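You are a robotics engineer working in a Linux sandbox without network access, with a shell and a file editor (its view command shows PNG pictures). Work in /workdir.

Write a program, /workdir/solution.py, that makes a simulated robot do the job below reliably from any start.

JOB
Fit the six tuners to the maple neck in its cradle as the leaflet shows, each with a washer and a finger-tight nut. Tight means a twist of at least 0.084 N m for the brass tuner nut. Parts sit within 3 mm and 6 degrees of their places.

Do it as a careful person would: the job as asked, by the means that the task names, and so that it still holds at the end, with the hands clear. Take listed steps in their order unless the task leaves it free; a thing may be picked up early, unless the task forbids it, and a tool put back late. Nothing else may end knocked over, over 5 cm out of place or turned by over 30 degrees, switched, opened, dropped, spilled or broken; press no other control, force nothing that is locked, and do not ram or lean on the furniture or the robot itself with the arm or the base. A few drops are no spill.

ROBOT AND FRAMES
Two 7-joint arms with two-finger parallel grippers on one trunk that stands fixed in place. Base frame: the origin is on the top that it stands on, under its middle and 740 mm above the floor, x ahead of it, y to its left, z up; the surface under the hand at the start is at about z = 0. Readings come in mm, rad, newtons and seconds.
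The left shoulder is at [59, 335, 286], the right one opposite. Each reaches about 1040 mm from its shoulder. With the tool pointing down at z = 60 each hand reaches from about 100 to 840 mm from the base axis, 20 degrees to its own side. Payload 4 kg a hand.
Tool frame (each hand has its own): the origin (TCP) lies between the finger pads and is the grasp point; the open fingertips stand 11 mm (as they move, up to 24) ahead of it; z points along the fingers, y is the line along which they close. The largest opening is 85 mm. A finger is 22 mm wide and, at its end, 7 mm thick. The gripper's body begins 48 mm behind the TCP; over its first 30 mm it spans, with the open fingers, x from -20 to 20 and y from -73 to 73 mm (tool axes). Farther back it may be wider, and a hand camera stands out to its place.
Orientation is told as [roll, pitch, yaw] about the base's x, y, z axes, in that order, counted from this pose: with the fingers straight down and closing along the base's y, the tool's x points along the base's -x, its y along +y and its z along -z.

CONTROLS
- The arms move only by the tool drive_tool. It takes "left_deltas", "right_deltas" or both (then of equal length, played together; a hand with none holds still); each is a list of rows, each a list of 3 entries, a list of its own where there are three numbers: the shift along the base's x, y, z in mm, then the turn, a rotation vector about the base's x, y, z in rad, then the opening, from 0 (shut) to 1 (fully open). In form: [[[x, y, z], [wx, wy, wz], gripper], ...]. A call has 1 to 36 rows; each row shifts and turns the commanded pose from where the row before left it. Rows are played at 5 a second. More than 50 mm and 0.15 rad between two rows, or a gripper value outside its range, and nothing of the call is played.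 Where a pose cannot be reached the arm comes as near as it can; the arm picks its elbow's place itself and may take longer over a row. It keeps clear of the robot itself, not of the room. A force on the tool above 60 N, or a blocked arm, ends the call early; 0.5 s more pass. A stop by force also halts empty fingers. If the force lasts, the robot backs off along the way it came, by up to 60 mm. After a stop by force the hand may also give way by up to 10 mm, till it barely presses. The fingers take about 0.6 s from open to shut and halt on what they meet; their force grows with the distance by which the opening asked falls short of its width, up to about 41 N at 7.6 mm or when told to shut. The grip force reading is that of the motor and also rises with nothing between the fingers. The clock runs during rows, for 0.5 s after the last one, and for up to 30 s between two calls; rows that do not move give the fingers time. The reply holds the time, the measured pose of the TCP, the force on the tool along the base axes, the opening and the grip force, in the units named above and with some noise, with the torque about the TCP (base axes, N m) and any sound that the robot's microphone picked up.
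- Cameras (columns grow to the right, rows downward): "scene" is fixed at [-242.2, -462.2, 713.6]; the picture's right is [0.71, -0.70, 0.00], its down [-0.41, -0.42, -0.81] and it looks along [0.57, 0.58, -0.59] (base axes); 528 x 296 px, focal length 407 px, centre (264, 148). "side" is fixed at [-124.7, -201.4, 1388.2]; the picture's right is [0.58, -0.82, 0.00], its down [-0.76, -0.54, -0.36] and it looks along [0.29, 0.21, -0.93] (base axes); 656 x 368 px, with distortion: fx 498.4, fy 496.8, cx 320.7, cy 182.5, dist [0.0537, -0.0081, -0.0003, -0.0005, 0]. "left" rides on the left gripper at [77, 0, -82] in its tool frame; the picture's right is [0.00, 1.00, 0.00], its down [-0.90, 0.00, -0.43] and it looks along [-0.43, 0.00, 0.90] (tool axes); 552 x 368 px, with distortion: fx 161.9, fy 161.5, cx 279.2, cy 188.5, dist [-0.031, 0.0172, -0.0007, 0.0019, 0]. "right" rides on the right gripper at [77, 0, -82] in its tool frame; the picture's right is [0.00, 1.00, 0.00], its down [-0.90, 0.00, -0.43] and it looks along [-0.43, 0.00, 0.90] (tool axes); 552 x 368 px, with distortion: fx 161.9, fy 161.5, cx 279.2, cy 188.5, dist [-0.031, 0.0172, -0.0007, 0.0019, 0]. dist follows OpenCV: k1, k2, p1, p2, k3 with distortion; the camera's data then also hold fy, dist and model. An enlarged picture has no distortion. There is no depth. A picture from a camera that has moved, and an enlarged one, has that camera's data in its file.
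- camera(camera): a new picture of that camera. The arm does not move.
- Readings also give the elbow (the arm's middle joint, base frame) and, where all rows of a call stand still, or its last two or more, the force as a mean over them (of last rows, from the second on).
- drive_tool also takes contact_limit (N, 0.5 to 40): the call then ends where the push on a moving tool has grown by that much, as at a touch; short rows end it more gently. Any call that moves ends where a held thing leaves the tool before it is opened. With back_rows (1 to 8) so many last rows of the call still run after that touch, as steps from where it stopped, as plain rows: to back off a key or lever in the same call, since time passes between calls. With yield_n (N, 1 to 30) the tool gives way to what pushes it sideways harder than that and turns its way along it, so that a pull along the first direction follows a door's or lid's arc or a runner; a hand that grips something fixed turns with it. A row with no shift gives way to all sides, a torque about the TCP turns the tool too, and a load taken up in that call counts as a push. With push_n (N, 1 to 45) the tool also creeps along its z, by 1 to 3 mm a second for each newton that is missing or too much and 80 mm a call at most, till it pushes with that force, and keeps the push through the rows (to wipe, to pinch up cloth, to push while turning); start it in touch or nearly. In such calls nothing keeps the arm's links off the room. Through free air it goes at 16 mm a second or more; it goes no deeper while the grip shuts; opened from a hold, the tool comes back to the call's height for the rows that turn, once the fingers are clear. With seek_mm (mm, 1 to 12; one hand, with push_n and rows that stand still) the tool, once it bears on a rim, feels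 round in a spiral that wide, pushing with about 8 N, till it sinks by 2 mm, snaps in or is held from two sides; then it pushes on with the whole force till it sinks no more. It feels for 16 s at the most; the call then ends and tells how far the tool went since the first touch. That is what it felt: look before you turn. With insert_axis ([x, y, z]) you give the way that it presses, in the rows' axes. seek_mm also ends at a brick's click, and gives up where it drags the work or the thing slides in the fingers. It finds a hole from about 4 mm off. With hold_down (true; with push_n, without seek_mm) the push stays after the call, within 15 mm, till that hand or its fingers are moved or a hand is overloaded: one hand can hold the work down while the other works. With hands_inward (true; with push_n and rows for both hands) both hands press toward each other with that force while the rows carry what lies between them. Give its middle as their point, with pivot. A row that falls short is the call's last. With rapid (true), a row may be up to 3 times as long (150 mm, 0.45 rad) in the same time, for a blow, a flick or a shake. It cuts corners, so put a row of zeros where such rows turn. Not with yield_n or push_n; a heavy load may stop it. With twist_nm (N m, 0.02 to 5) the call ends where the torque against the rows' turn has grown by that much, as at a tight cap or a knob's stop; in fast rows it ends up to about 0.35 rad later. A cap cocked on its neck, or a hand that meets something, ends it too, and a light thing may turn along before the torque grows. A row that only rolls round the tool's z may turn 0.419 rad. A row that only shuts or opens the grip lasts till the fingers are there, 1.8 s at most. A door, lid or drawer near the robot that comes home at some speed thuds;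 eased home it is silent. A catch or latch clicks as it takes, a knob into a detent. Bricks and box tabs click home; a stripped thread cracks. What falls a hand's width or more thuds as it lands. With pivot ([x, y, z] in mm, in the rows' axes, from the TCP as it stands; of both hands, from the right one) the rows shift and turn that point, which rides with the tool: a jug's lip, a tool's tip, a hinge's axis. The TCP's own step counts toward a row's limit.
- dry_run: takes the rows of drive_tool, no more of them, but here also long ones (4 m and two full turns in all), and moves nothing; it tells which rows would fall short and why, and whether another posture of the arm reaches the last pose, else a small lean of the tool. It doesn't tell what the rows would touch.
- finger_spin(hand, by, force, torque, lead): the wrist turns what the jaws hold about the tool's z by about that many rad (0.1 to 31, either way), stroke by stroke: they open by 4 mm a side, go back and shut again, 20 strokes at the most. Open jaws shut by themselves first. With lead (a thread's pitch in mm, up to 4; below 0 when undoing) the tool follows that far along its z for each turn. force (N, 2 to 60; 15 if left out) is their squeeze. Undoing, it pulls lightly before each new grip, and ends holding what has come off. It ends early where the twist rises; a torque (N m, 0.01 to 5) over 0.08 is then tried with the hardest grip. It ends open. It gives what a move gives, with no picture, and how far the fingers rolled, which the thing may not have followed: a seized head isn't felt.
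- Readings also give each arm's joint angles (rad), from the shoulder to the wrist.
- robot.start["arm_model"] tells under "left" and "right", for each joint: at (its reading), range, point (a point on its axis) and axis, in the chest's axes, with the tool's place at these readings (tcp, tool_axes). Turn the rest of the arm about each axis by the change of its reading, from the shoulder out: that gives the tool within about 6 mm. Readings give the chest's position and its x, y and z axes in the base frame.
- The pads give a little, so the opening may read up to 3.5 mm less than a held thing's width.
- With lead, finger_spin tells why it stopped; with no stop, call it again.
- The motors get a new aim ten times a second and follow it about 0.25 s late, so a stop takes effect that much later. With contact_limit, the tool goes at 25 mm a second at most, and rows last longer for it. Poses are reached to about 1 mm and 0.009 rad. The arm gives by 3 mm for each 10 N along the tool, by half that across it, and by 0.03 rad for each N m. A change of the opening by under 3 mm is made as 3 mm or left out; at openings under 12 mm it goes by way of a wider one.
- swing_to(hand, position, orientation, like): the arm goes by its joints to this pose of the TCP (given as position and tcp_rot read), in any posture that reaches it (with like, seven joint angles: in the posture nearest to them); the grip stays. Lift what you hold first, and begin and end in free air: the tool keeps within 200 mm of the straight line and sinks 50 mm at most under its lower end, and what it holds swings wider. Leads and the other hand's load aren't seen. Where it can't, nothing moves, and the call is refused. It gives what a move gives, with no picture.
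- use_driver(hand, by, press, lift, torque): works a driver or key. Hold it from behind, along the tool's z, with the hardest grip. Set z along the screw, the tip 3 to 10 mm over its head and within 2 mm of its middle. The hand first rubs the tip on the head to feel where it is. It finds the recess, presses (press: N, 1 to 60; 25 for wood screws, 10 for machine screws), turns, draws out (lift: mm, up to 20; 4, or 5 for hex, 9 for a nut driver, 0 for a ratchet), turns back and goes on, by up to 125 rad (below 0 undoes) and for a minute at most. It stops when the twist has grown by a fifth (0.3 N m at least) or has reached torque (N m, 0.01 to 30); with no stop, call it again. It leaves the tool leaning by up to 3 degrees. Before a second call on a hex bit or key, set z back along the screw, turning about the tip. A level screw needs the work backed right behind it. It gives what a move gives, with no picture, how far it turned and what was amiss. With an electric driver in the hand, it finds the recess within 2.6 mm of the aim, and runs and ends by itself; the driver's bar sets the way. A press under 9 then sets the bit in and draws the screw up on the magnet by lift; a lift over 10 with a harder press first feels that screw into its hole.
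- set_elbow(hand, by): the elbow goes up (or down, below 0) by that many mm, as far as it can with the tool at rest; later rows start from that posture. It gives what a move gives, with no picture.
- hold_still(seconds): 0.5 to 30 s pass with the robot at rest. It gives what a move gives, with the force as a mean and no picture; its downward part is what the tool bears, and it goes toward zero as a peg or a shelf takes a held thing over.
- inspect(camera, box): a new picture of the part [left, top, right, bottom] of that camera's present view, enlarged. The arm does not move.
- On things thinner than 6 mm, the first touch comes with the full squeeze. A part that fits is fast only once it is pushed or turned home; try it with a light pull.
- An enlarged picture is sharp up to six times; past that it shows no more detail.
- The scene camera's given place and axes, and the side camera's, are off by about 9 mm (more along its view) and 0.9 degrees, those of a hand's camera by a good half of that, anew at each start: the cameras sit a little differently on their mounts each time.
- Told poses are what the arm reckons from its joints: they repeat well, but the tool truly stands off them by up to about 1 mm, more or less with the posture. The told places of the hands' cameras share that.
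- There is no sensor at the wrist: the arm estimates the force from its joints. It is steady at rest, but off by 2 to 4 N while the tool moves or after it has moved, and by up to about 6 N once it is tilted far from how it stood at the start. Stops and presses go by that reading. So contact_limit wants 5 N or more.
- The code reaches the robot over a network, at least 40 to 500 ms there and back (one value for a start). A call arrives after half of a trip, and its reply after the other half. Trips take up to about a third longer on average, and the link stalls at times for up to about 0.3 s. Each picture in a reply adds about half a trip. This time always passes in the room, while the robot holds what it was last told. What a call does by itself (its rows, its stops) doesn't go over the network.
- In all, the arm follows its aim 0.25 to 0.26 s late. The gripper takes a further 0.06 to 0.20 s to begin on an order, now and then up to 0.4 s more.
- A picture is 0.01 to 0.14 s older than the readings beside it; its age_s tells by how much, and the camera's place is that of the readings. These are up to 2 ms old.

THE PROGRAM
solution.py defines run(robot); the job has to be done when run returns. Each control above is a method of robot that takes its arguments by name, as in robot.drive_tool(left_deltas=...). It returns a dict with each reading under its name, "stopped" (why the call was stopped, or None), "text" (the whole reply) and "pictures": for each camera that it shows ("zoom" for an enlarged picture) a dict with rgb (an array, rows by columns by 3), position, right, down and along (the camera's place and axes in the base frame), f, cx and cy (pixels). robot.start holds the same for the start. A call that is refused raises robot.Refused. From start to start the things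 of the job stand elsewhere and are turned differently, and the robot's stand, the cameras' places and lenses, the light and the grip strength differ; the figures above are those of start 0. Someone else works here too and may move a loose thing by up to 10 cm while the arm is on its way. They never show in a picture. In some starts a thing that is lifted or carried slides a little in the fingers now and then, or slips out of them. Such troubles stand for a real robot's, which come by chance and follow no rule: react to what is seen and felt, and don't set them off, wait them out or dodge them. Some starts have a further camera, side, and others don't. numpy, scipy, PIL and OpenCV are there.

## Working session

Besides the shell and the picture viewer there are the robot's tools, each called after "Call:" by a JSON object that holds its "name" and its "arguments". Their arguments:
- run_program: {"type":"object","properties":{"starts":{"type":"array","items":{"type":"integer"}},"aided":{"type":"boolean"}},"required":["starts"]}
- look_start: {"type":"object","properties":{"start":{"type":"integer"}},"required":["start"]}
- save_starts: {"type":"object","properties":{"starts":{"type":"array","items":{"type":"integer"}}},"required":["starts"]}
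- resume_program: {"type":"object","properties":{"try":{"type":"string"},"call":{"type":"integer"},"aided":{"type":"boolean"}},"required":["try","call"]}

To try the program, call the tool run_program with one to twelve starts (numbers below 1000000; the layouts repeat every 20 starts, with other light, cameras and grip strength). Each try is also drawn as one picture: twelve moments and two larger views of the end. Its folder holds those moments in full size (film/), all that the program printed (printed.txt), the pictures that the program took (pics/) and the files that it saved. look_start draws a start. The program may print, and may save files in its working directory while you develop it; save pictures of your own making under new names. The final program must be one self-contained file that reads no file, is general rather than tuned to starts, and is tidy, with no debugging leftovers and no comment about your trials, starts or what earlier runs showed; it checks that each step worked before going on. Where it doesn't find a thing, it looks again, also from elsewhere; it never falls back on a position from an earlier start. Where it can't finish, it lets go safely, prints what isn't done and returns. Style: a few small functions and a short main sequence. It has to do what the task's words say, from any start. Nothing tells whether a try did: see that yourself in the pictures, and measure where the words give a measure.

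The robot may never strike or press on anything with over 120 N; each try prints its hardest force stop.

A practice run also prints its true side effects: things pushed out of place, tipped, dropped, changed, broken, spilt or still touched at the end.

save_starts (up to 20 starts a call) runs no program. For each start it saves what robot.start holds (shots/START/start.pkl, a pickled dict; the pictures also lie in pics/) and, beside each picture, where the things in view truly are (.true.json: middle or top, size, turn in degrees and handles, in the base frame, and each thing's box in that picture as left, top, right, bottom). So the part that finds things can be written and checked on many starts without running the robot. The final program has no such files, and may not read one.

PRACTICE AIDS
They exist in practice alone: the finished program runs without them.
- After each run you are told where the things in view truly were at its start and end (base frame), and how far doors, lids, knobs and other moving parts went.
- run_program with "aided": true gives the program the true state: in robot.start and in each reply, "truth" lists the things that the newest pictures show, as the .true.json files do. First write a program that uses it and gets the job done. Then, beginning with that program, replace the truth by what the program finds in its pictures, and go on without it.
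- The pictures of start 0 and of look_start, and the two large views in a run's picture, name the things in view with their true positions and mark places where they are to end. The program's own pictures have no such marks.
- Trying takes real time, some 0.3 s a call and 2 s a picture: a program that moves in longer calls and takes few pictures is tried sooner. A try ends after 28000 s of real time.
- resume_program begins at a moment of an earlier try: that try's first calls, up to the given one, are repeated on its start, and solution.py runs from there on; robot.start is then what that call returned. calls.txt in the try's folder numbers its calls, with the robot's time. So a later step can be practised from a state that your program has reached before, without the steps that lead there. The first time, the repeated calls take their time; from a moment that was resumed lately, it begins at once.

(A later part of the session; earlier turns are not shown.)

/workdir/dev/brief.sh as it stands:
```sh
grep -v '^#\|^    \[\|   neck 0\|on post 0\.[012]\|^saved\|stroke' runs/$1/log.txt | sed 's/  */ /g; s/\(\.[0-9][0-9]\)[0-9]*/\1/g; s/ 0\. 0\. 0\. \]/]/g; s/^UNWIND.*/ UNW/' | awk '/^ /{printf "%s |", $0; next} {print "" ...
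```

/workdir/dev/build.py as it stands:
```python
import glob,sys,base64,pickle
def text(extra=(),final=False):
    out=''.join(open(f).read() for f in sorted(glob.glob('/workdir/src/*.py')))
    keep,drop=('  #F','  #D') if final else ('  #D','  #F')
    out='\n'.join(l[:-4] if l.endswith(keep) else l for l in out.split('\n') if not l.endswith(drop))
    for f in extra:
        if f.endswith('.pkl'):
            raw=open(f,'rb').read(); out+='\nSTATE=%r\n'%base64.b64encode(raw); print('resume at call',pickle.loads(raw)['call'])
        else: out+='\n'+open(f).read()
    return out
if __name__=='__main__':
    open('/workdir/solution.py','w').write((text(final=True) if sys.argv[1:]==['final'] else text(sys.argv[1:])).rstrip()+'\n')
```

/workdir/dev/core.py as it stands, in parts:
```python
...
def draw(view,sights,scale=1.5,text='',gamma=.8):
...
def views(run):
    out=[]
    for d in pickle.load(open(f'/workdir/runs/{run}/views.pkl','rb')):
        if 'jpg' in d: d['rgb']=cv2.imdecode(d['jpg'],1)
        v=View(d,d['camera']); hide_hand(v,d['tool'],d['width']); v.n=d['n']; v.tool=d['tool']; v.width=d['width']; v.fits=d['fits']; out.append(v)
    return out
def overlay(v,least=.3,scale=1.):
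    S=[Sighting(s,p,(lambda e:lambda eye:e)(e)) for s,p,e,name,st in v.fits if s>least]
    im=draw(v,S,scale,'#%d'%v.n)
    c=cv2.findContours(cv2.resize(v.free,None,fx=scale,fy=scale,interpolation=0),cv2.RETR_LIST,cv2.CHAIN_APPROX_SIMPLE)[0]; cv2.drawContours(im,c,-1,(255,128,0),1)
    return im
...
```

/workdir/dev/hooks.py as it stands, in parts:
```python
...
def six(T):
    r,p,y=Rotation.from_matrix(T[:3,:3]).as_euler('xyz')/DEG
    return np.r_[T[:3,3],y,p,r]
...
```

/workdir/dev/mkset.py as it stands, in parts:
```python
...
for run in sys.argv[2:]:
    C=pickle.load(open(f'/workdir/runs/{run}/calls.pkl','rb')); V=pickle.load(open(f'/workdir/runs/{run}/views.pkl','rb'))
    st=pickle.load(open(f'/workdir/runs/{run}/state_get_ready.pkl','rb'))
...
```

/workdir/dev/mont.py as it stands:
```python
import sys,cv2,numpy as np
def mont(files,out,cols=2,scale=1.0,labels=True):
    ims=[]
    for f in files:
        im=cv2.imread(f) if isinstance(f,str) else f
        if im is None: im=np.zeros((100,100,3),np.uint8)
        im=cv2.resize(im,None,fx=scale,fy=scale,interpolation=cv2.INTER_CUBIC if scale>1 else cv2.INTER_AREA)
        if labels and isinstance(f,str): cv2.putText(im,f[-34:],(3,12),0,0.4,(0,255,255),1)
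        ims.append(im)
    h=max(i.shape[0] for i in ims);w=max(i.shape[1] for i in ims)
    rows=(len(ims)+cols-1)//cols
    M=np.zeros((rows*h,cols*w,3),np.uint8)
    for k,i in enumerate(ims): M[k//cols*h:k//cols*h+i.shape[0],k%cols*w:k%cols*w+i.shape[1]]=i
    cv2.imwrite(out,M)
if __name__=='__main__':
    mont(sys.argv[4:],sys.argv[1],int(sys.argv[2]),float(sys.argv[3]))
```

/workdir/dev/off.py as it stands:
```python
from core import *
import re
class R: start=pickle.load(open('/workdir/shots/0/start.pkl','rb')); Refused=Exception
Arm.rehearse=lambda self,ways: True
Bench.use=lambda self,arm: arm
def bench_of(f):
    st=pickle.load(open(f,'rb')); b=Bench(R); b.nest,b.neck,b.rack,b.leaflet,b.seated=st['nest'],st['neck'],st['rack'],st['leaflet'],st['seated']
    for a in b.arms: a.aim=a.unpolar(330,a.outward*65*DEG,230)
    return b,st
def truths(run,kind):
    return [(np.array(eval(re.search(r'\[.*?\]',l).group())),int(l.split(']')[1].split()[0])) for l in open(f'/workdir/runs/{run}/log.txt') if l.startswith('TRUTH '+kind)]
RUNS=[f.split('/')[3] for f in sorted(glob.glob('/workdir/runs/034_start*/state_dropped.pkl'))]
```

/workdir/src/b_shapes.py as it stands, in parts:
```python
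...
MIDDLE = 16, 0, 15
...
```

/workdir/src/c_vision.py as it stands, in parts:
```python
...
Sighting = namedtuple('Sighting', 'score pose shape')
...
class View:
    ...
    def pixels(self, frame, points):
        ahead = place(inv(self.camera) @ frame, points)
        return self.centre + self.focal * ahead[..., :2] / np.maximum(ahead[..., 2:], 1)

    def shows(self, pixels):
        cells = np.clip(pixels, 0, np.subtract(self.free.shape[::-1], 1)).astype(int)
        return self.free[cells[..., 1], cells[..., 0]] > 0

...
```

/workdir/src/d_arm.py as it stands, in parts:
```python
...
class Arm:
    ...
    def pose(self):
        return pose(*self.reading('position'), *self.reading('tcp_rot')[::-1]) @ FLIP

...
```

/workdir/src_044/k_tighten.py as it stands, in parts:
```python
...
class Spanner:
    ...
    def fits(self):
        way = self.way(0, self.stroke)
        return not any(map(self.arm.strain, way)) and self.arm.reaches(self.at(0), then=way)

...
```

Call:
{"name": "run_program", "arguments": {"starts": [0,5,8,10,14,17,9,2], "aided": true}}

```text
start 0: the program ran to its end; ended at 3759 s after 921 calls; force stops 0; side effects: none; picture: runs/045_start0/film.png
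truly, at the start (base frame, mm): fretted maple neck middle [415.0, 75.0, 15.0], turned -89.0 degrees; bass side tuner middle [321.0, 302.0, 22.0], turned -135.0 degrees; tuner washer middle [296.0, 123.0, 21.0], turned -93.0 degrees; bass side tuner middle [321.0, 428.0, 22.0], turned -177.0 degrees; tuner washer middle [294.0, 83.0, 21.0], turned -93.0 degrees; bass side tuner middle [175.0, 526.0, 22.0], turned -33.0 degrees; tuner washer middle [292.0, 43.0, 21.0], turned -93.0 degrees; treble side tuner middle [291.0, 615.0, 22.0], turned -121.0 degrees; tuner washer middle [290.0, 3.0, 21.0], turned -93.0 degrees; treble side tuner middle [264.0, 557.0, 22.0], turned -76.0 degrees; tuner washer middle [288.0, -37.0, 21.0], turned -93.0 degrees; treble side tuner middle [129.0, 399.0, 22.0], turned -150.0 degrees; tuner washer middle [286.0, -77.0, 21.0], turned -93.0 degrees; brass tuner nut middle [338.0, 121.0, 23.0], turned -93.0 degrees; brass tuner nut middle [336.0, 81.0, 23.0], turned -93.0 degrees; brass tuner nut middle [334.0, 41.0, 23.0], turned -93.0 degrees
truly, at the end (base frame, mm): fretted maple neck middle [415.0, 75.0, 15.0], turned -89.0 degrees; bass side tuner middle [246.0, 251.0, 36.0], turned -90.0 degrees; tuner washer middle [296.0, 123.0, 21.0], turned -93.0 degrees; bass side tuner middle [247.0, 293.0, 36.0], turned -90.0 degrees; tuner washer middle [294.0, 83.0, 21.0], turned -93.0 degrees; bass side tuner middle [119.0, 484.0, 24.0], turned -80.0 degrees; tuner washer middle [292.0, 43.0, 21.0], turned -93.0 degrees; treble side tuner middle [291.0, 615.0, 22.0], turned -121.0 degrees; tuner washer middle [290.0, 3.0, 21.0], turned -93.0 degrees; treble side tuner middle [264.0, 557.0, 22.0], turned -76.0 degrees; tuner washer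 middle [288.0, -37.0, 21.0], turned -93.0 degrees; treble side tuner middle [168.0, 252.0, 36.0], turned -90.0 degrees; tuner washer middle [286.0, -77.0, 21.0], turned -93.0 degrees; brass tuner nut middle [338.0, 121.0, 23.0], turned -93.0 degrees; brass tuner nut middle [336.0, 81.0, 23.0], turned -93.0 degrees; brass tuner nut middle [334.0, 41.0, 23.0], turned -93.0 degrees
Setback: a part slipped out of the fingers.
Setback: a part is lost.
Not done fit_tuners
real 3288 calls 921 MB 277

start 5: the program ran to its end; ended at 2672 s after 792 calls; force stops 0; side effects: none; picture: runs/045_start5/film.png
truly, at the start (base frame, mm): fretted maple neck middle [462.0, -28.0, 15.0], turned -90.0 degrees; bass side tuner middle [153.0, 285.0, 22.0], turned 166.0 degrees; tuner washer middle [336.0, 93.0, 21.0], turned -91.0 degrees; bass side tuner middle [204.0, 554.0, 22.0], turned -8.0 degrees; tuner washer middle [335.0, 53.0, 21.0], turned -91.0 degrees; bass side tuner middle [380.0, 168.0, 22.0], turned -85.0 degrees; tuner washer middle [335.0, 13.0, 21.0], turned -91.0 degrees; treble side tuner middle [264.0, 569.0, 22.0], turned 22.0 degrees; tuner washer middle [334.0, -27.0, 21.0], turned -91.0 degrees; treble side tuner middle [278.0, 414.0, 22.0], turned 7.0 degrees; tuner washer middle [333.0, -67.0, 21.0], turned -91.0 degrees; treble side tuner middle [333.0, 428.0, 22.0], turned 180.0 degrees; tuner washer middle [333.0, -107.0, 21.0], turned -91.0 degrees; brass tuner nut middle [378.0, 92.0, 23.0], turned -91.0 degrees; brass tuner nut middle [377.0, 52.0, 23.0], turned -91.0 degrees; brass tuner nut middle [377.0, 12.0, 23.0], turned -91.0 degrees
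truly, at the end (base frame, mm): fretted maple neck middle [258.0, 18.0, 40.0], turned -90.0 degrees; bass side tuner middle [297.0, 201.0, 36.0], turned -89.0 degrees; tuner washer middle [336.0, 93.0, 21.0], turned -91.0 degrees; bass side tuner middle [297.0, 285.0, 36.0], turned -90.0 degrees; tuner washer middle [335.0, 53.0, 21.0], turned -91.0 degrees; bass side tuner middle [297.0, 243.0, 36.0], turned -90.0 degrees; tuner washer middle [335.0, 13.0, 21.0], turned -91.0 degrees; treble side tuner middle [218.0, 285.0, 36.0], turned -90.0 degrees; tuner washer middle [334.0, -27.0, 21.0], turned -91.0 degrees; treble side tuner middle [218.0, 243.0, 36.0], turned -90.0 degrees; tuner washer middle [333.0, -67.0, 21.0], turned -91.0 degrees; treble side tuner middle [218.0, 202.0, 36.0], turned -90.0 degrees; tuner washer middle [333.0, -107.0, 21.0], turned -91.0 degrees; brass tuner nut middle [378.0, 92.0, 23.0], turned -91.0 degrees; brass tuner nut middle [377.0, 52.0, 23.0], turned -91.0 degrees; brass tuner nut middle [377.0, 12.0, 23.0], turned -91.0 degrees
Setback: a tuner is not where it was.
Setback: the neck has to be set aside.
All done
real 2592 calls 792 MB 258

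start 8: the program ran to its end; ended at 4629 s after 1279 calls; force stops 0; side effects: none; picture: runs/045_start8/film.png
truly, at the start (base frame, mm): fretted maple neck middle [424.0, 68.0, 15.0], turned -90.0 degrees; bass side tuner middle [460.0, 490.0, 22.0], turned 12.0 degrees; tuner washer middle [305.0, 126.0, 21.0], turned -92.0 degrees; bass side tuner middle [188.0, 550.0, 22.0], turned 75.0 degrees; tuner washer middle [304.0, 86.0, 21.0], turned -92.0 degrees; bass side tuner middle [273.0, 521.0, 22.0], turned 19.0 degrees; tuner washer middle [303.0, 46.0, 21.0], turned -92.0 degrees; treble side tuner middle [326.0, 271.0, 22.0], turned -42.0 degrees; tuner washer middle [301.0, 6.0, 21.0], turned -92.0 degrees; treble side tuner middle [104.0, 197.0, 22.0], turned -146.0 degrees; tuner washer middle [300.0, -34.0, 21.0], turned -92.0 degrees; treble side tuner middle [229.0, 439.0, 22.0], turned -47.0 degrees; tuner washer middle [299.0, -74.0, 21.0], turned -92.0 degrees; brass tuner nut middle [347.0, 125.0, 23.0], turned -92.0 degrees; brass tuner nut middle [346.0, 85.0, 23.0], turned -92.0 degrees; brass tuner nut middle [345.0, 45.0, 23.0], turned -92.0 degrees
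truly, at the end (base frame, mm): fretted maple neck middle [424.0, 68.0, 15.0], turned -90.0 degrees; bass side tuner middle [460.0, 490.0, 22.0], turned 12.0 degrees; tuner washer middle [305.0, 126.0, 21.0], turned -92.0 degrees; bass side tuner middle [188.0, 550.0, 22.0], turned 75.0 degrees; tuner washer middle [304.0, 86.0, 21.0], turned -92.0 degrees; bass side tuner middle [273.0, 521.0, 22.0], turned 19.0 degrees; tuner washer middle [303.0, 46.0, 21.0], turned -92.0 degrees; treble side tuner middle [167.0, 335.0, 36.0], turned -89.0 degrees; tuner washer middle [301.0, 6.0, 21.0], turned -92.0 degrees; treble side tuner middle [167.0, 251.0, 36.0], turned -90.0 degrees; tuner washer middle [300.0, -34.0, 21.0], turned -92.0 degrees; treble side tuner middle [184.0, 351.0, 30.0], turned 137.0 degrees; tuner washer middle [299.0, -74.0, 21.0], turned -92.0 degrees; brass tuner nut middle [347.0, 125.0, 23.0], turned -92.0 degrees; brass tuner nut middle [346.0, 85.0, 23.0], turned -92.0 degrees; brass tuner nut middle [345.0, 45.0, 23.0], turned -92.0 degrees
Setback: a tuner is out of reach.
Setback: a tuner cannot be brought into its pocket.
Not done fit_tuners
real 3972 calls 1279 MB 368

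start 10: the program ran to its end; ended at 2229 s after 557 calls; force stops 0; side effects: none; picture: runs/045_start10/film.png
truly, at the start (base frame, mm): fretted maple neck middle [370.0, 343.0, 15.0], turned -88.0 degrees; bass side tuner middle [281.0, 560.0, 22.0], turned 178.0 degrees; tuner washer middle [240.0, 473.0, 21.0], turned -91.0 degrees; bass side tuner middle [53.0, 893.0, 22.0], turned -139.0 degrees; tuner washer middle [240.0, 433.0, 21.0], turned -91.0 degrees; bass side tuner middle [9.0, 503.0, 22.0], turned 147.0 degrees; tuner washer middle [239.0, 393.0, 21.0], turned -91.0 degrees; treble side tuner middle [199.0, 763.0, 22.0], turned -113.0 degrees; tuner washer middle [239.0, 353.0, 21.0], turned -91.0 degrees; treble side tuner middle [26.0, 801.0, 22.0], turned 68.0 degrees; tuner washer middle [238.0, 313.0, 21.0], turned -91.0 degrees; treble side tuner middle [282.0, 873.0, 22.0], turned 11.0 degrees; tuner washer middle [238.0, 273.0, 21.0], turned -91.0 degrees; brass tuner nut middle [282.0, 472.0, 23.0], turned -91.0 degrees; brass tuner nut middle [282.0, 432.0, 23.0], turned -91.0 degrees; brass tuner nut middle [281.0, 392.0, 23.0], turned -91.0 degrees
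truly, at the end (base frame, mm): fretted maple neck middle [370.0, 343.0, 15.0], turned -88.0 degrees; bass side tuner middle [197.0, 552.0, 36.0], turned -90.0 degrees; tuner washer middle [240.0, 473.0, 21.0], turned -91.0 degrees; bass side tuner middle [53.0, 893.0, 22.0], turned -139.0 degrees; tuner washer middle [240.0, 433.0, 21.0], turned -91.0 degrees; bass side tuner middle [196.0, 593.0, 36.0], turned -90.0 degrees; tuner washer middle [239.0, 393.0, 21.0], turned -91.0 degrees; treble side tuner middle [234.0, 741.0, 26.0], turned -39.0 degrees; tuner washer middle [239.0, 353.0, 21.0], turned -91.0 degrees; treble side tuner middle [26.0, 801.0, 22.0], turned 68.0 degrees; tuner washer middle [238.0, 313.0, 21.0], turned -91.0 degrees; treble side tuner middle [282.0, 873.0, 22.0], turned 11.0 degrees; tuner washer middle [238.0, 273.0, 21.0], turned -91.0 degrees; brass tuner nut middle [282.0, 472.0, 23.0], turned -91.0 degrees; brass tuner nut middle [282.0, 432.0, 23.0], turned -91.0 degrees; brass tuner nut middle [281.0, 392.0, 23.0], turned -91.0 degrees
Setback: a part is lost.
Not done fit_tuners
real 2741 calls 557 MB 241

start 14: the program ran to its end; ended at 1458 s after 516 calls; force stops 0; side effects: none; picture: runs/045_start14/film.png
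truly, at the start (base frame, mm): fretted maple neck middle [379.0, 406.0, 15.0], turned -91.0 degrees; bass side tuner middle [273.0, 829.0, 22.0], turned 107.0 degrees; tuner washer middle [252.0, 420.0, 21.0], turned -91.0 degrees; bass side tuner middle [108.0, 798.0, 22.0], turned 109.0 degrees; tuner washer middle [251.0, 380.0, 21.0], turned -91.0 degrees; bass side tuner middle [267.0, 547.0, 22.0], turned -160.0 degrees; tuner washer middle [251.0, 340.0, 21.0], turned -91.0 degrees; treble side tuner middle [277.0, 923.0, 22.0], turned 127.0 degrees; tuner washer middle [250.0, 300.0, 21.0], turned -91.0 degrees; treble side tuner middle [-21.0, 531.0, 22.0], turned -114.0 degrees; tuner washer middle [249.0, 260.0, 21.0], turned -91.0 degrees; treble side tuner middle [-44.0, 450.0, 22.0], turned -72.0 degrees; tuner washer middle [248.0, 220.0, 21.0], turned -91.0 degrees; brass tuner nut middle [294.0, 419.0, 23.0], turned -91.0 degrees; brass tuner nut middle [293.0, 379.0, 23.0], turned -91.0 degrees; brass tuner nut middle [293.0, 339.0, 23.0], turned -91.0 degrees
truly, at the end (base frame, mm): fretted maple neck middle [158.0, 368.0, 40.0], turned -90.0 degrees; bass side tuner middle [196.0, 636.0, 36.0], turned -90.0 degrees; tuner washer middle [252.0, 420.0, 21.0], turned -91.0 degrees; bass side tuner middle [196.0, 593.0, 36.0], turned -90.0 degrees; tuner washer middle [251.0, 380.0, 21.0], turned -91.0 degrees; bass side tuner middle [196.0, 551.0, 36.0], turned -91.0 degrees; tuner washer middle [251.0, 340.0, 21.0], turned -91.0 degrees; treble side tuner middle [117.0, 635.0, 36.0], turned -90.0 degrees; tuner washer middle [250.0, 300.0, 21.0], turned -91.0 degrees; treble side tuner middle [117.0, 551.0, 36.0], turned -90.0 degrees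; tuner washer middle [249.0, 260.0, 21.0], turned -91.0 degrees; treble side tuner middle [118.0, 593.0, 36.0], turned -90.0 degrees; tuner washer middle [248.0, 220.0, 21.0], turned -91.0 degrees; brass tuner nut middle [294.0, 419.0, 23.0], turned -91.0 degrees; brass tuner nut middle [293.0, 379.0, 23.0], turned -91.0 degrees; brass tuner nut middle [293.0, 339.0, 23.0], turned -91.0 degrees
All done
real 2067 calls 516 MB 211

start 17: the program ran to its end; ended at 886 s after 387 calls; force stops 0; side effects: none; picture: runs/045_start17/film.png
truly, at the start (base frame, mm): fretted maple neck middle [417.0, 298.0, 15.0], turned -90.0 degrees; bass side tuner middle [297.0, 463.0, 22.0], turned -67.0 degrees; tuner washer middle [288.0, 364.0, 21.0], turned -86.0 degrees; bass side tuner middle [305.0, 645.0, 22.0], turned -68.0 degrees; tuner washer middle [290.0, 325.0, 21.0], turned -86.0 degrees; bass side tuner middle [194.0, 759.0, 22.0], turned 104.0 degrees; tuner washer middle [293.0, 285.0, 21.0], turned -86.0 degrees; treble side tuner middle [63.0, 588.0, 22.0], turned 118.0 degrees; tuner washer middle [295.0, 245.0, 21.0], turned -86.0 degrees; treble side tuner middle [278.0, 766.0, 22.0], turned 83.0 degrees; tuner washer middle [298.0, 205.0, 21.0], turned -86.0 degrees; treble side tuner middle [343.0, 901.0, 22.0], turned -64.0 degrees; tuner washer middle [300.0, 165.0, 21.0], turned -86.0 degrees; brass tuner nut middle [329.0, 367.0, 23.0], turned -86.0 degrees; brass tuner nut middle [332.0, 327.0, 23.0], turned -86.0 degrees; brass tuner nut middle [335.0, 287.0, 23.0], turned -86.0 degrees
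truly, at the end (base frame, mm): fretted maple neck middle [209.0, 317.0, 40.0], turned -90.0 degrees; bass side tuner middle [246.0, 501.0, 36.0], turned -89.0 degrees; tuner washer middle [288.0, 364.0, 21.0], turned -86.0 degrees; bass side tuner middle [246.0, 543.0, 36.0], turned -90.0 degrees; tuner washer middle [290.0, 325.0, 21.0], turned -86.0 degrees; bass side tuner middle [246.0, 585.0, 36.0], turned -90.0 degrees; tuner washer middle [293.0, 285.0, 21.0], turned -86.0 degrees; treble side tuner middle [167.0, 543.0, 36.0], turned -90.0 degrees; tuner washer middle [295.0, 245.0, 21.0], turned -86.0 degrees; treble side tuner middle [167.0, 586.0, 36.0], turned -90.0 degrees; tuner washer middle [298.0, 205.0, 21.0], turned -86.0 degrees; treble side tuner middle [167.0, 502.0, 36.0], turned -91.0 degrees; tuner washer middle [300.0, 165.0, 21.0], turned -86.0 degrees; brass tuner nut middle [329.0, 367.0, 23.0], turned -86.0 degrees; brass tuner nut middle [332.0, 327.0, 23.0], turned -86.0 degrees; brass tuner nut middle [335.0, 287.0, 23.0], turned -86.0 degrees
Setback: a part slipped out of the fingers.
All done
real 1192 calls 387 MB 181

start 9: the program ran to its end; ended at 1649 s after 639 calls; force stops 0; side effects: none; picture: runs/045_start9/film.png
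truly, at the start (base frame, mm): fretted maple neck middle [434.0, 30.0, 15.0], turned -90.0 degrees; bass side tuner middle [194.0, 432.0, 22.0], turned 85.0 degrees; tuner washer middle [314.0, 102.0, 21.0], turned -91.0 degrees; bass side tuner middle [301.0, 601.0, 22.0], turned -74.0 degrees; tuner washer middle [313.0, 62.0, 21.0], turned -91.0 degrees; bass side tuner middle [248.0, 503.0, 22.0], turned -125.0 degrees; tuner washer middle [313.0, 22.0, 21.0], turned -91.0 degrees; treble side tuner middle [334.0, 358.0, 22.0], turned -39.0 degrees; tuner washer middle [312.0, -18.0, 21.0], turned -91.0 degrees; treble side tuner middle [129.0, 224.0, 22.0], turned -10.0 degrees; tuner washer middle [312.0, -58.0, 21.0], turned -91.0 degrees; treble side tuner middle [396.0, 448.0, 22.0], turned 117.0 degrees; tuner washer middle [311.0, -98.0, 21.0], turned -91.0 degrees; brass tuner nut middle [356.0, 101.0, 23.0], turned -91.0 degrees; brass tuner nut middle [355.0, 61.0, 23.0], turned -91.0 degrees; brass tuner nut middle [355.0, 21.0, 23.0], turned -91.0 degrees
truly, at the end (base frame, mm): fretted maple neck middle [206.0, 68.0, 40.0], turned -90.0 degrees; bass side tuner middle [246.0, 252.0, 36.0], turned -90.0 degrees; tuner washer middle [313.0, 102.0, 20.0], turned -90.0 degrees; bass side tuner middle [246.0, 335.0, 36.0], turned -90.0 degrees; tuner washer middle [312.0, 62.0, 20.0], turned -88.0 degrees; bass side tuner middle [246.0, 293.0, 36.0], turned -89.0 degrees; tuner washer middle [312.0, 21.0, 20.0], turned -91.0 degrees; treble side tuner middle [167.0, 294.0, 36.0], turned -90.0 degrees; tuner washer middle [312.0, -18.0, 20.0], turned -93.0 degrees; treble side tuner middle [168.0, 252.0, 36.0], turned -90.0 degrees; tuner washer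 middle [312.0, -58.0, 20.0], turned -87.0 degrees; treble side tuner middle [168.0, 335.0, 36.0], turned -90.0 degrees; tuner washer middle [311.0, -99.0, 19.0], turned -90.0 degrees; brass tuner nut middle [359.0, 101.0, 23.0], turned -91.0 degrees; brass tuner nut middle [359.0, 61.0, 23.0], turned -91.0 degrees; brass tuner nut middle [359.0, 21.0, 23.0], turned -91.0 degrees
Setback: the neck has to be set aside.
Setback: the right hand did not get to its place.
All done
real 1853 calls 639 MB 215

start 2: the program ran to its end; ended at 797 s after 371 calls; force stops 0; side effects: none; picture: runs/045_start2/film.png
truly, at the start (base frame, mm): fretted maple neck middle [371.0, 273.0, 15.0], turned -91.0 degrees; bass side tuner middle [125.0, 690.0, 22.0], turned -101.0 degrees; tuner washer middle [249.0, 440.0, 21.0], turned -93.0 degrees; bass side tuner middle [282.0, 821.0, 22.0], turned -79.0 degrees; tuner washer middle [247.0, 400.0, 21.0], turned -93.0 degrees; bass side tuner middle [272.0, 513.0, 22.0], turned 125.0 degrees; tuner washer middle [245.0, 360.0, 21.0], turned -93.0 degrees; treble side tuner middle [-38.0, 663.0, 22.0], turned -58.0 degrees; tuner washer middle [242.0, 320.0, 21.0], turned -93.0 degrees; treble side tuner middle [242.0, 673.0, 22.0], turned 22.0 degrees; tuner washer middle [240.0, 280.0, 21.0], turned -93.0 degrees; treble side tuner middle [167.0, 822.0, 22.0], turned 161.0 degrees; tuner washer middle [238.0, 240.0, 21.0], turned -93.0 degrees; brass tuner nut middle [291.0, 438.0, 23.0], turned -93.0 degrees; brass tuner nut middle [289.0, 398.0, 23.0], turned -93.0 degrees; brass tuner nut middle [287.0, 358.0, 23.0], turned -93.0 degrees
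truly, at the end (base frame, mm): fretted maple neck middle [155.0, 319.0, 40.0], turned -90.0 degrees; bass side tuner middle [196.0, 586.0, 36.0], turned -91.0 degrees; tuner washer middle [248.0, 440.0, 21.0], turned -95.0 degrees; bass side tuner middle [196.0, 502.0, 36.0], turned -90.0 degrees; tuner washer middle [245.0, 400.0, 21.0], turned -93.0 degrees; bass side tuner middle [196.0, 544.0, 36.0], turned -90.0 degrees; tuner washer middle [243.0, 360.0, 21.0], turned -93.0 degrees; treble side tuner middle [117.0, 544.0, 36.0], turned -90.0 degrees; tuner washer middle [241.0, 320.0, 21.0], turned -93.0 degrees; treble side tuner middle [117.0, 586.0, 36.0], turned -90.0 degrees; tuner washer middle [238.0, 280.0, 21.0], turned -93.0 degrees; treble side tuner middle [117.0, 502.0, 36.0], turned -90.0 degrees; tuner washer middle [236.0, 240.0, 21.0], turned -94.0 degrees; brass tuner nut middle [290.0, 438.0, 23.0], turned -95.0 degrees; brass tuner nut middle [287.0, 398.0, 23.0], turned -93.0 degrees; brass tuner nut middle [285.0, 358.0, 23.0], turned -93.0 degrees
Setback: a part slipped out of the fingers.
All done
real 849 calls 371 MB 181
```

```bash
cd /workdir; for s in 0 10; do echo "== $s"; sh dev/brief.sh 045_start$s 420 | grep -v "^tuner \[.*set 0.[5-9]" | tail -14 | cut -c1-420; done
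```

```text
== 0
count: nest 0.82 [] 5 hunt 0.80 [272.03 367.77 1.79 -80.58 0.85 8.57] 0.64 [271.27 367.17 0. -79.7 0. 0. ] |
stray [70. 60.] [276. 356. 16.] [([279.0, 351.0, 22.0], 0)]
tuner [328.71 298.18 0. 149.49] right [180. -0.] [228.51 255.76 14. 0.09] pick 0.77 [-1.57 -0.24 0. -0.76 0. 0. ] | width 9.2 |
Setback: dropped on purpose at [ 74. -18. 92.].
count: nest 0.82 [(1, -1)] 4 hunt 0.62 [295.2 238.12 12.79 142.23 0.23 -94.72] 0.55 [294.33 237.62 8.23 141.91 -2.55 -85.3 ] |
stray [ 67. -54.] [273. 241. 14.] [([268.0, 231.0, 13.0], 90)]
relocate 26.0 [294.33 237.62 8.23 141.91 -2.55 -85.3 ] right [277.81 216.38 26.44 52.12 -0. 0. ] -> [ 79.01 201.5 34.47 -157.88 70.3 -0. ] pick 0.56 [-0.6 -0.6 -0.01 0.07 0. -0. ] | width 9.2 | UNW |
count: nest 0.82 [(1, -1)] 4 hunt 0.82 [ 84.86 205.03 -1.5 -67.88 -5.35 13.01] 0.65 [ 83.05 204.84 0. -66.58 0. 0. ] |
stray [-121. -102.] [ 85. 193. 16.] [([87.0, 188.0, 22.0], 0)]
tuner [162.03 514. 0. 56.39] left [180. -15.] [228.41 338.28 14. 0.04] pick 0.74 [-0.29 -0.61 0. 0.73 0. 0. ] | width 9.2 |
Setback: dropped on purpose at [-31. 191. 92.].
count: nest 0.79 [(1, -1), (-1, -1), (-1, 0)] 2 UNW | hunt 0.58 [ 144.64 494.3 4.08 -151.08 -80.88 160.53] | UNW | hunt 0.54 [394.48 222.94 20.62 -0.94 2.43 94.59] | hunt 0.55 [-11.39 727.86 21.28 -0.39 20.26 -85.69] | hunt 0.53 [ 430.05 221.47 24.27 -178.55 8.57 -95.29] | UNW | hunt 0.53 [-135.89 498.39 24.19 -87.82 20.25 -78.99] | UNW | UNW | UNW | UNW | hunt 0.52 [448.44 -66.92 22.64 88.88 11.48 -89.18] | hunt 0.4
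Setback: a part is lost.
Not done fit_tuners
== 10

count: nest 0.72 [] 6
tuner [ 21.52 516.69 0. -123.47] left [180. 15.] [178.62 596.88 14. 0.16] UNW | pick 0.65 [0.56 0.04 0. 0.15 0. 0. ] | width 9.3 |
Setback: dropped on purpose at [-115. 68. 92.].
count: nest 0.71 [] 4 hunt 0.80 [ 54.07 680.56 2.61 131.88 0.44 0.46] 0.52 [ 54.91 680.56 0. 132.83 0. 0. ] |
stray [-108. 95.] [ 49. 691. 16.] [([46.0, 695.0, 22.0], 0)] hunt 0.83 [179.61 555.99 13.37 0.27 -0.85 0.84] 0.56 [179.03 555.31 14.77 0.9 0.54 -1.05] |
stray [ 34. -43.] [191. 553. 30.] [([197.0, 552.0, 36.0], 0)]
tuner [217.43 759.97 0. 156.98] left [180. -0.] [ 135.01 597.89 14. -179.82] pick 0.59 [ 0.23 -0.04 0. -0.17 0. 0. ] | width 9.3 |
Setback: dropped on purpose at [ 25. 100. 92.].
count: nest 0.73 [(-1, 0)] 3 hunt 0.76 [180.19 553.73 10.45 1.3 -2.89 -6.83] 0.54 [179.05 555.36 15.04 0.89 0.44 -0.91] |
stray [ 34. -43.] [191. 553. 31.] [([197.0, 552.0, 36.0], 0)] hunt 0.49 [345.81 489.24 24.36 -2.7 20.39 80.95] | hunt 0.52 [ 217.67 727.52 5.59 -133.23 -84.73 3.26] | UNW | hunt 0.56 [ 388.93 490.76 4.04 -176.53 -75.08 -90.22] | hunt 0.59 [396.06 454.26 24.07 -84.82 20.09 89.96] | UNW | UNW | UNW | UNW | UNW | hunt 0.50 [351.46 484.5 2.68 78.27 -82.65 13.52] | hunt 0.51 [ 216.57 727.14 6.71 -135.05 -86.56 5.12] | hun
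Setback: a part is lost.
Not done fit_tuners
```

```bash
cd /workdir; for s in 8; do echo "== $s"; sh dev/brief.sh 045_start$s 330 | head -24 | cut -c1-330; done
```

```text
== 8
 UNW | UNW | UNW |
count: nest 0.83 [] 6
tuner [ 336.27 287.14 0. -132.04] right [-135. 0.] [184.12 254.19 14. 179.68] pick 0.67 [ 2.38 0.61 0. -0.69 0. 0. ] | width 8.8 | in hand 0.67 [-0.27 0.2 0.01 0.01 -0.03 -0.07] nest 0.65 [ 0.94 0.15 -0.61] | short 2.9 | set 0.64 [-0.38 0.29 0.81 -0.41 0.02 0.44] | UNW |
tuner [118.46 182.99 0. 123.41] right [90. -0.] [184.35 296.19 14. 179.68] pick 0.57 [1.84 0.04 0. 0.25 0. 0. ] | width 9.2 |
Setback: dropped on purpose at [-21. 2. 67.].
count: nest 0.79 [(1, -1)] 4 hunt 0.74 [185.82 297.11 16.34 170.03 -2.3 -78.54] 0.62 [185.89 298.88 26.33 169.49 -4.31 -81.83] |
stray [-41. -3.] [165. 291. 25.] [([165.0, 281.0, 26.0], 84)]
relocate 26.0 [185.89 298.88 26.33 169.49 -4.31 -81.83] left [178.81 258.27 45.46 -99.89 50. 0. ] -> [326.59 325. 48.42 -99.89 -16.85 0. ] pick 0.59 [-0.17 -0.74 -1.79 0.13 0. -0. ] | width 12.0 |
count: nest 0.82 [] 4 hunt 0.81 [326.86 316.96 -3.68 134.57 -5.47 -9.18] 0.69 [326.78 315.41 0. 133.74 0. 0. ] |
stray [110. 26.] [317. 322. 16.] [([313.0, 324.0, 22.0], 0)] hunt 0.51 [405.77 217.31 20.35 -2.74 -0.63 91.94] | hunt 0.65 [ 216.13 159.64 18.82 113.8 -8.42 -112.1 ] 0.52 [ 216.6 159.41 23.51 113.39 -6.56 -110.82] |
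stray [ -5. -123.] [200. 174. 18.] [([190.0, 167.0, 15.0], 107)]
relocate 26.0 [ 216.6 159.41 23.51 113.39 -6.56 -110.82] right [185.92 147.7 35.53 20.9 -20. -0. ] -> [ 311.71 200.89 34.5 -159.1 75.68 -0. ] pick 0.49 [-1.13 -1.25 1.16] | width 9.2 |
count: nest 0.82 [] 5 hunt 0.78 [323.18 208.23 4.15 -70.03 1.4 0.14] 0.62 [322.94 208.5 0. -70.26 0. 0. ] |
stray [124. -96.] [329. 198. 16.] [([333.0, 193.0, 22.0], 0)]
tuner [326.78 315.41 0. 133.74] right [-165. 0.] [183.95 254.89 14. 179.68] pick 0.71 [-1.15 0.33 0.] | width 8.8 | in hand 0.73 [-0.67 -0.8 0.2 -0.15 -0.09 0.04] nest 0.69 [ 0.85 -0.22 -0.35] | short 2.5 | set 0.74 [-0.21 -0.06 0.5 -0.57 0.18 0.15] | UNW |
tuner [322.94 208.5 0. -70.26] right [-120. -0.] [184.18 296.89 14. 179.68] pick 0.63 [0.93 0.82 0. 0.24 0. 0. ] | width 9.2 |
Setback: dropped on purpose at [ 67. -54. 92.].
count: nest 0.82 [(1, -1)] 4 hunt 0.61 [292.38 248.51 17.14 1.32 -4. 103.64] 0.50 [293.49 248.56 10.61 0.66 -5.03 96.47] |
stray [106. -58.] [312. 237. 15.] [([312.0, 227.0, 11.0], 100)]
relocate 26.0 [293.49 248.56 10.61 0.66 -5.03 96.47] left [294.06 221.74 26.58 91.23 -0. 0. ] -> [325.93 246.77 31.91 91.23 81.44 -0. ] pick 0.56 [ 0.6 -0.87 0.45 -0.15 0. -0. ] | width 9.2 |
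count: nest 0.82 [(1, -1)] 4 hunt 0.76 [328.07 231.66 -2.34 8.17 -9.58 -7.1 ] 0.62 [326.63 234.05 0. 6.48 0. 0. ] |
stray [132. -56.] [338. 238. 16.] [([344.0, 240.0, 22.0], 0)]
tuner [326.63 234.05 0. 6.48] right [-135. 0.] [184.72 296.26 14. 179.8 ] pick 0.66 [1.44 0.17 0. 0.36 0. 0. ] | width 8.8 | UNW |
Setback: the right hand did not get to its place. UNW |
```

```bash
cd /workdir; sh dev/brief.sh 045_start8 330 | tail -n +25 | head -22 | cut -c1-300; cat dev/core.py dev/show.py | cut -c1-200
```

```text
count: nest 0.82 [(1, -1)] 4 hunt 0.80 [ 85.55 202.26 -3.91 177.7 -4.07 16.92] 0.64 [ 86.45 205.75 0. -179.86 0. 0. ] |
stray [-132. -93.] [ 75. 203. 16.] [([70.0, 202.0, 22.0], 0)] UNW |
tuner [ 86.45 205.75 0. -179.86] left [150. 27.] [184.96 338.5 14. 179.67] pick 0.60 [ 0.44 -0.34 0. 0.14 0. 0. ] | width 9.2 | in hand 0.65 [-0.63 0.52 0.21 -0.5 -0.3 0.02] nest 0.38 [0.01 1.27 0.02] | short 1.7 | set 0.72 [ 0.36 -0.72 0.26 0.35 -0.39 -0.04] |
tuner [ 238.45 455.41 0. -137. ] left [-150. 27.] [184.72 296.5 14. 179.67] pick 0.66 [1.13 1.5 0. 0.46 0. 0. ] | width 8.5 |
Setback: dropped on purpose at [ 4. 44. 92.].
count: nest 0.77 [(1, -1), (1, 1)] 3 hunt 0.55 [ 210.96 353.84 20.51 -124.28 0.46 91.06] | hunt 0.49 [406.72 214.17 2.1 -44.69 -83.19 134.19] | hunt 0.55 [ 442.07 215.46 24.29 -179.14 12.35 -94.55] | hunt 0.49 [453.22 72.07 23.11 87.99 14.08 -91.58] | UNW | UNW | UNW | UNW | UNW | UNW | hunt 0.53 [5
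stray [-15. 48.] [192. 343. 34.] [([167.0, 335.0, 36.0], 0), ([184.0, 351.0, 30.0], 101)]
Setback: a tuner is out of reach.
count: nest 0.77 [(1, -1), (1, 1)] 3 hunt 0.64 [ 209.95 350.49 25.1 -129.29 -1.49 87.52] 0.64 [ 212.39 350.53 31.67 -127.63 -0.38 100.78] |
stray [-15. 48.] [192. 343. 34.] [([167.0, 335.0, 36.0], 0), ([184.0, 351.0, 30.0], 101)]
Setback: a tuner is out of reach.
count: nest 0.76 [(1, -1), (1, 1)] 3 hunt 0.58 [210. 350.88 35.39 99.4 88.93 -40.14] 0.58 [ 212.22 349.81 30.87 -128.06 -0.01 99.02] |
stray [-15. 47.] [191. 342. 33.] [([167.0, 335.0, 36.0], 0), ([184.0, 351.0, 30.0], 101)]
Setback: a tuner is out of reach.
count: nest 0.77 [(1, -1), (1, 1)] 3 hunt 0.56 [214.94 349.52 19.69 -98.55 73. 121.37] 0.56 [ 212.26 350.09 31.27 -127.98 0.61 100.59] |
stray [-15. 48.] [191. 342. 33.] [([167.0, 335.0, 36.0], 0), ([184.0, 351.0, 30.0], 101)]
Setback: a tuner is out of reach.
count: nest 0.77 [(1, -1), (1, 1)] 3 hunt 0.64 [ 209.8 352.72 43.85 -33.86 76.4 -175.26] 0.56 [ 212.19 350.28 31.24 -127.97 -0.31 102. ] |
stray [-16. 48.] [191. 343. 33.] [([167.0, 335.0, 36.0], 0), ([184.0, 351.0, 30.0], 101)]
Setback: a tuner is out of reach.
count: nest 0.77 [(1, -1), (1, 1)] 3 hunt 0.67 [ 211.06 349.7 25.7 -127.47 -1.49 91.82] 0.66 [ 212.54 350.58 32.41 -127.79 -0.54 101.23] |
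stray [-15. 48.] [192. 343. 34.] [([167.0, 335.0, 36.0], 0), ([184.0, 351.0, 30.0], 101)]
import sys; sys.path.insert(0,'/workdir/dev')
import build as _b, pickle, json, glob, time
exec(compile(_b.text(),'solution','exec'),globals())
from mont import mont
np.set_printoptions(precision=2,suppress=True,linewidth=170)
def six(T):
    r,p,y=Rotation.from_matrix(T[:3,:3]).as_euler('xyz')/DEG
    return np.r_[T[:3,3],y,p,r]
def rgb(view): return np.clip(np.exp(view.image)-20,0,255).astype('u1')
def draw(view,sights,scale=1.5,text='',gamma=.8):
    im=(255*(rgb(view)[...,::-1]/255)**gamma).astype('u1')
    im=cv2.resize(im,None,fx=scale,fy=scale,interpolation=cv2.INTER_CUBIC)
    for s in sights:
        px=view.pixels(s.pose,s.shape(view.eye(s.pose)))[:,0]
        for u in px:
            if abs(u).max()<3000: cv2.circle(im,tuple(int(a) for a in ((u+.5)*scale-.5)*16),16,(0,0,255),-1,cv2.LINE_AA,4)
        u=px.mean(0)*scale
        if abs(u).max()<3000: cv2.putText(im,'%.2f'%s.score,(int(u[0]),int(u[1])),0,.45,(255,255,0),1)
    cv2.putText(im,text,(3,14),0,.45,(0,255,255),1)
    return im
def views(run):
    out=[]
    for d in pickle.load(open(f'/workdir/runs/{run}/views.pkl','rb')):
        if 'jpg' in d: d['rgb']=cv2.imdecode(d['jpg'],1)
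        v=View(d,d['camera']); hide_hand(v,d['tool'],d['width']); v.n=d['n']; v.tool=d['tool']; v.width=d['width']; v.fits=d['fits']; out.append(v)
    return out
def overlay(v,least=.3,scale=1.):
    S=[Sighting(s,p,(lambda e:lambda eye:e)(e)) for s,p,e,name,st in v.fits if s>least]
    im=draw(v,S,scale,'#%d'%v.n)
    c=cv2.findContours(cv2.resize(v.free,None,fx=scale,fy=scale,interpolation=0),cv2.RETR_LIST,cv2.CHAIN_APPROX_SIMPLE)[0]; cv2.drawContours(im,c,-1,(255,128,0),1)
    return im
def tsix(T): return six(T@FLIP)
from core import *
# show.py RUN cols scale least [call numbers or a-b]
run=sys.argv[1]; sel=set()
for a in sys.argv[5:]:
    sel|=set(range(int(a.split('-')[0]),int(a.split('-')[-1])+1))
mont([overlay(v,float(sys.argv[4]),float(sys.argv[3])) for v in views(run) if not sel or v.n in sel],'/workdir/view/a.png',int(sys.argv[2]),1)
```

```bash
cd /workdir/dev; cat > t50.py <<'E'
from off import *
for run,pt in (('045_start0',(119,484,20)),('045_start10',(234,741,20))):
    C=pickle.load(open(f'/workdir/runs/{run}/calls.pkl','rb'))
    V=views(run); ims=[]
    for v in V:
        px=v.pixels(pose(),pt); 
        tr=[d for d in C[v.n-1][2].get('truth',[]) if 'side tuner' in d['name'] and norm(np.subtract(d['centre'],pt)[:2])<12]
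        if tr and v.shows(px) and len(ims)<6:
            print(run,v.n,tr[0]['centre'],tr[0]['tilt'],[round(f[0],2) for f in sorted(v.fits,key=lambda f:-f[0])[:3]]); v.fits=sorted(v.fits,key=lambda f:-f[0])[:1]; ims.append(overlay(v,.3,.75))
    mont(ims[:4],f'/workdir/view/{run[4:]}.png',2,1)
E
python3 t50.py
```

```text
045_start0 293 [119.0, 484.0, 24.0] 100 [np.float64(0.34), np.float64(0.32), np.float64(0.3)]
045_start0 298 [119.0, 484.0, 24.0] 100 [np.float64(0.58), np.float64(0.53), np.float64(0.49)]
045_start0 302 [119.0, 484.0, 24.0] 100 [np.float64(0.5), np.float64(0.47), np.float64(0.47)]
045_start0 313 [119.0, 484.0, 24.0] 100 [np.float64(0.45), np.float64(0.45), np.float64(0.45)]
045_start0 315 [119.0, 484.0, 24.0] 100 [np.float64(0.36), np.float64(0.35), np.float64(0.35)]
045_start0 317 [119.0, 484.0, 24.0] 100 [np.float64(0.25), np.float64(0.23), np.float64(0.21)]
045_start10 197 [234.0, 741.0, 26.0] 90 [np.float64(0.76), np.float64(0.73), np.float64(0.7)]
045_start10 209 [234.0, 741.0, 26.0] 90 [np.float64(0.33), np.float64(0.32), np.float64(0.31)]
045_start10 215 [234.0, 741.0, 26.0] 90 [np.float64(0.4), np.float64(0.38), np.float64(0.36)]
045_start10 235 [234.0, 741.0, 26.0] 90 [np.float64(0.52), np.float64(0.47), np.float64(0.39)]
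045_start10 238 [234.0, 741.0, 26.0] 90 [np.float64(0.51), np.float64(0.51), np.float64(0.51)]
045_start10 241 [234.0, 741.0, 26.0] 90 [np.float64(0.43), np.float64(0.43), np.float64(0.43)]
```

View /workdir/view/start0.png

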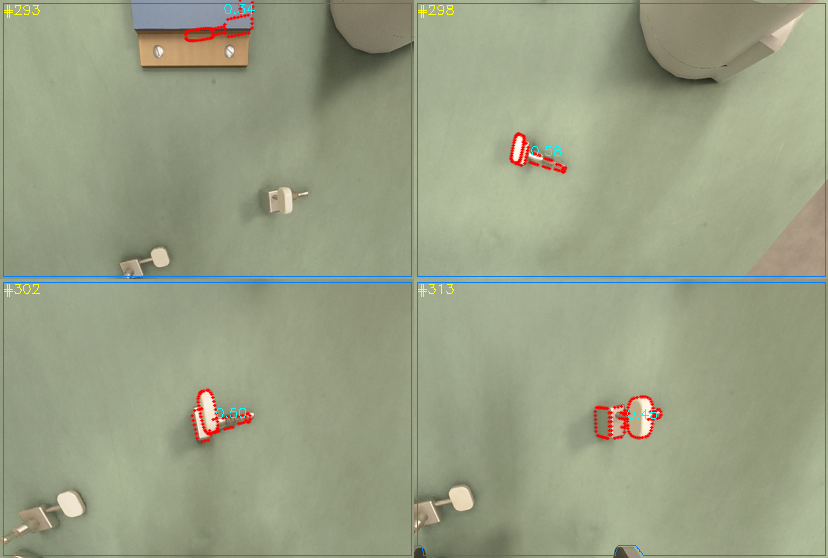

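View /workdir/view/start10.png

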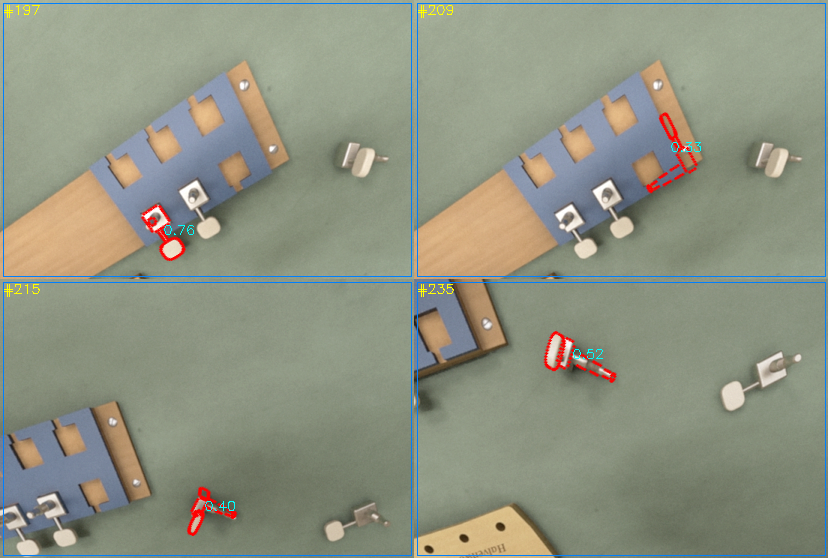

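```bash
cd /workdir/dev; cat > t51.py <<'E'
from off import *
ims=[]
for run,ns in (('045_start0',(302,304,306)),('045_start10',(238,241,243))):
    V=views(run); i=[v.n for v in V].index(ns[0]); print([v.n for v in V[i:i+4]])
    for v in V[i:i+3]:
        print(run,v.n,v.image.shape,round(v.focal),[(round(float(f[0]),2),six(f[1]).round()) for f in sorted(v.fits,key=lambda f:-f[0])[:1]])
        v.fits=sorted([f for f in v.fits if any(f[1] is g[1] for g in V[i+1].fits)],key=lambda f:-f[0])[:1]; print('  ',[(round(float(f[0]),2),six(f[1]).round()) for f in v.fits])
        im=draw(v,[Sighting(s,p,(lambda e:lambda eye:e)(e)) for s,p,e,name,st in v.fits],3); c=(v.pixels(v.fits[0][1],MIDDLE)*3).astype(int) if v.fits else (800,550)
        ims.append(cv2.getRectSubPix(im,(400,400),(float(c[0]),float(c[1]))))
mont(ims,'/workdir/view/a.png',3,1)
E
python3 t51.py
```

```text
[302, 313, 315, 317]
045_start0 302 (372, 552, 3) 315 [(0.5, array([ 145.,  494.,   12., -155.,  -75.,  167.]))]
   [(0.45, array([ 143.,  491.,   12., -169.,  -79.,  177.]))]
045_start0 313 (372, 552, 3) 335 [(0.45, array([ 143.,  491.,   12., -169.,  -79.,  177.]))]
   [(0.45, array([ 143.,  491.,   12., -169.,  -79.,  177.]))]
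045_start0 315 (372, 552, 3) 375 [(0.36, array([167., 336.,   3.,  -7., -63.,  93.]))]
   []
[238, 241, 244, 246]
045_start10 238 (372, 552, 3) 304 [(0.51, array([ 216.,  725.,   10., -178.,  -89.,   49.]))]
   [(0.43, array([ 217.,  726.,    9., -130.,  -89.,    2.]))]
045_start10 241 (372, 552, 3) 361 [(0.43, array([ 217.,  726.,    9., -130.,  -89.,    2.]))]
   [(0.43, array([ 217.,  726.,    9., -130.,  -89.,    2.]))]
045_start10 244 (372, 552, 3) 321 [(0.43, array([ 217.,  726.,    9., -130.,  -89.,    2.]))]
   [(0.43, array([ 217.,  726.,    9., -130.,  -89.,    2.]))]
```

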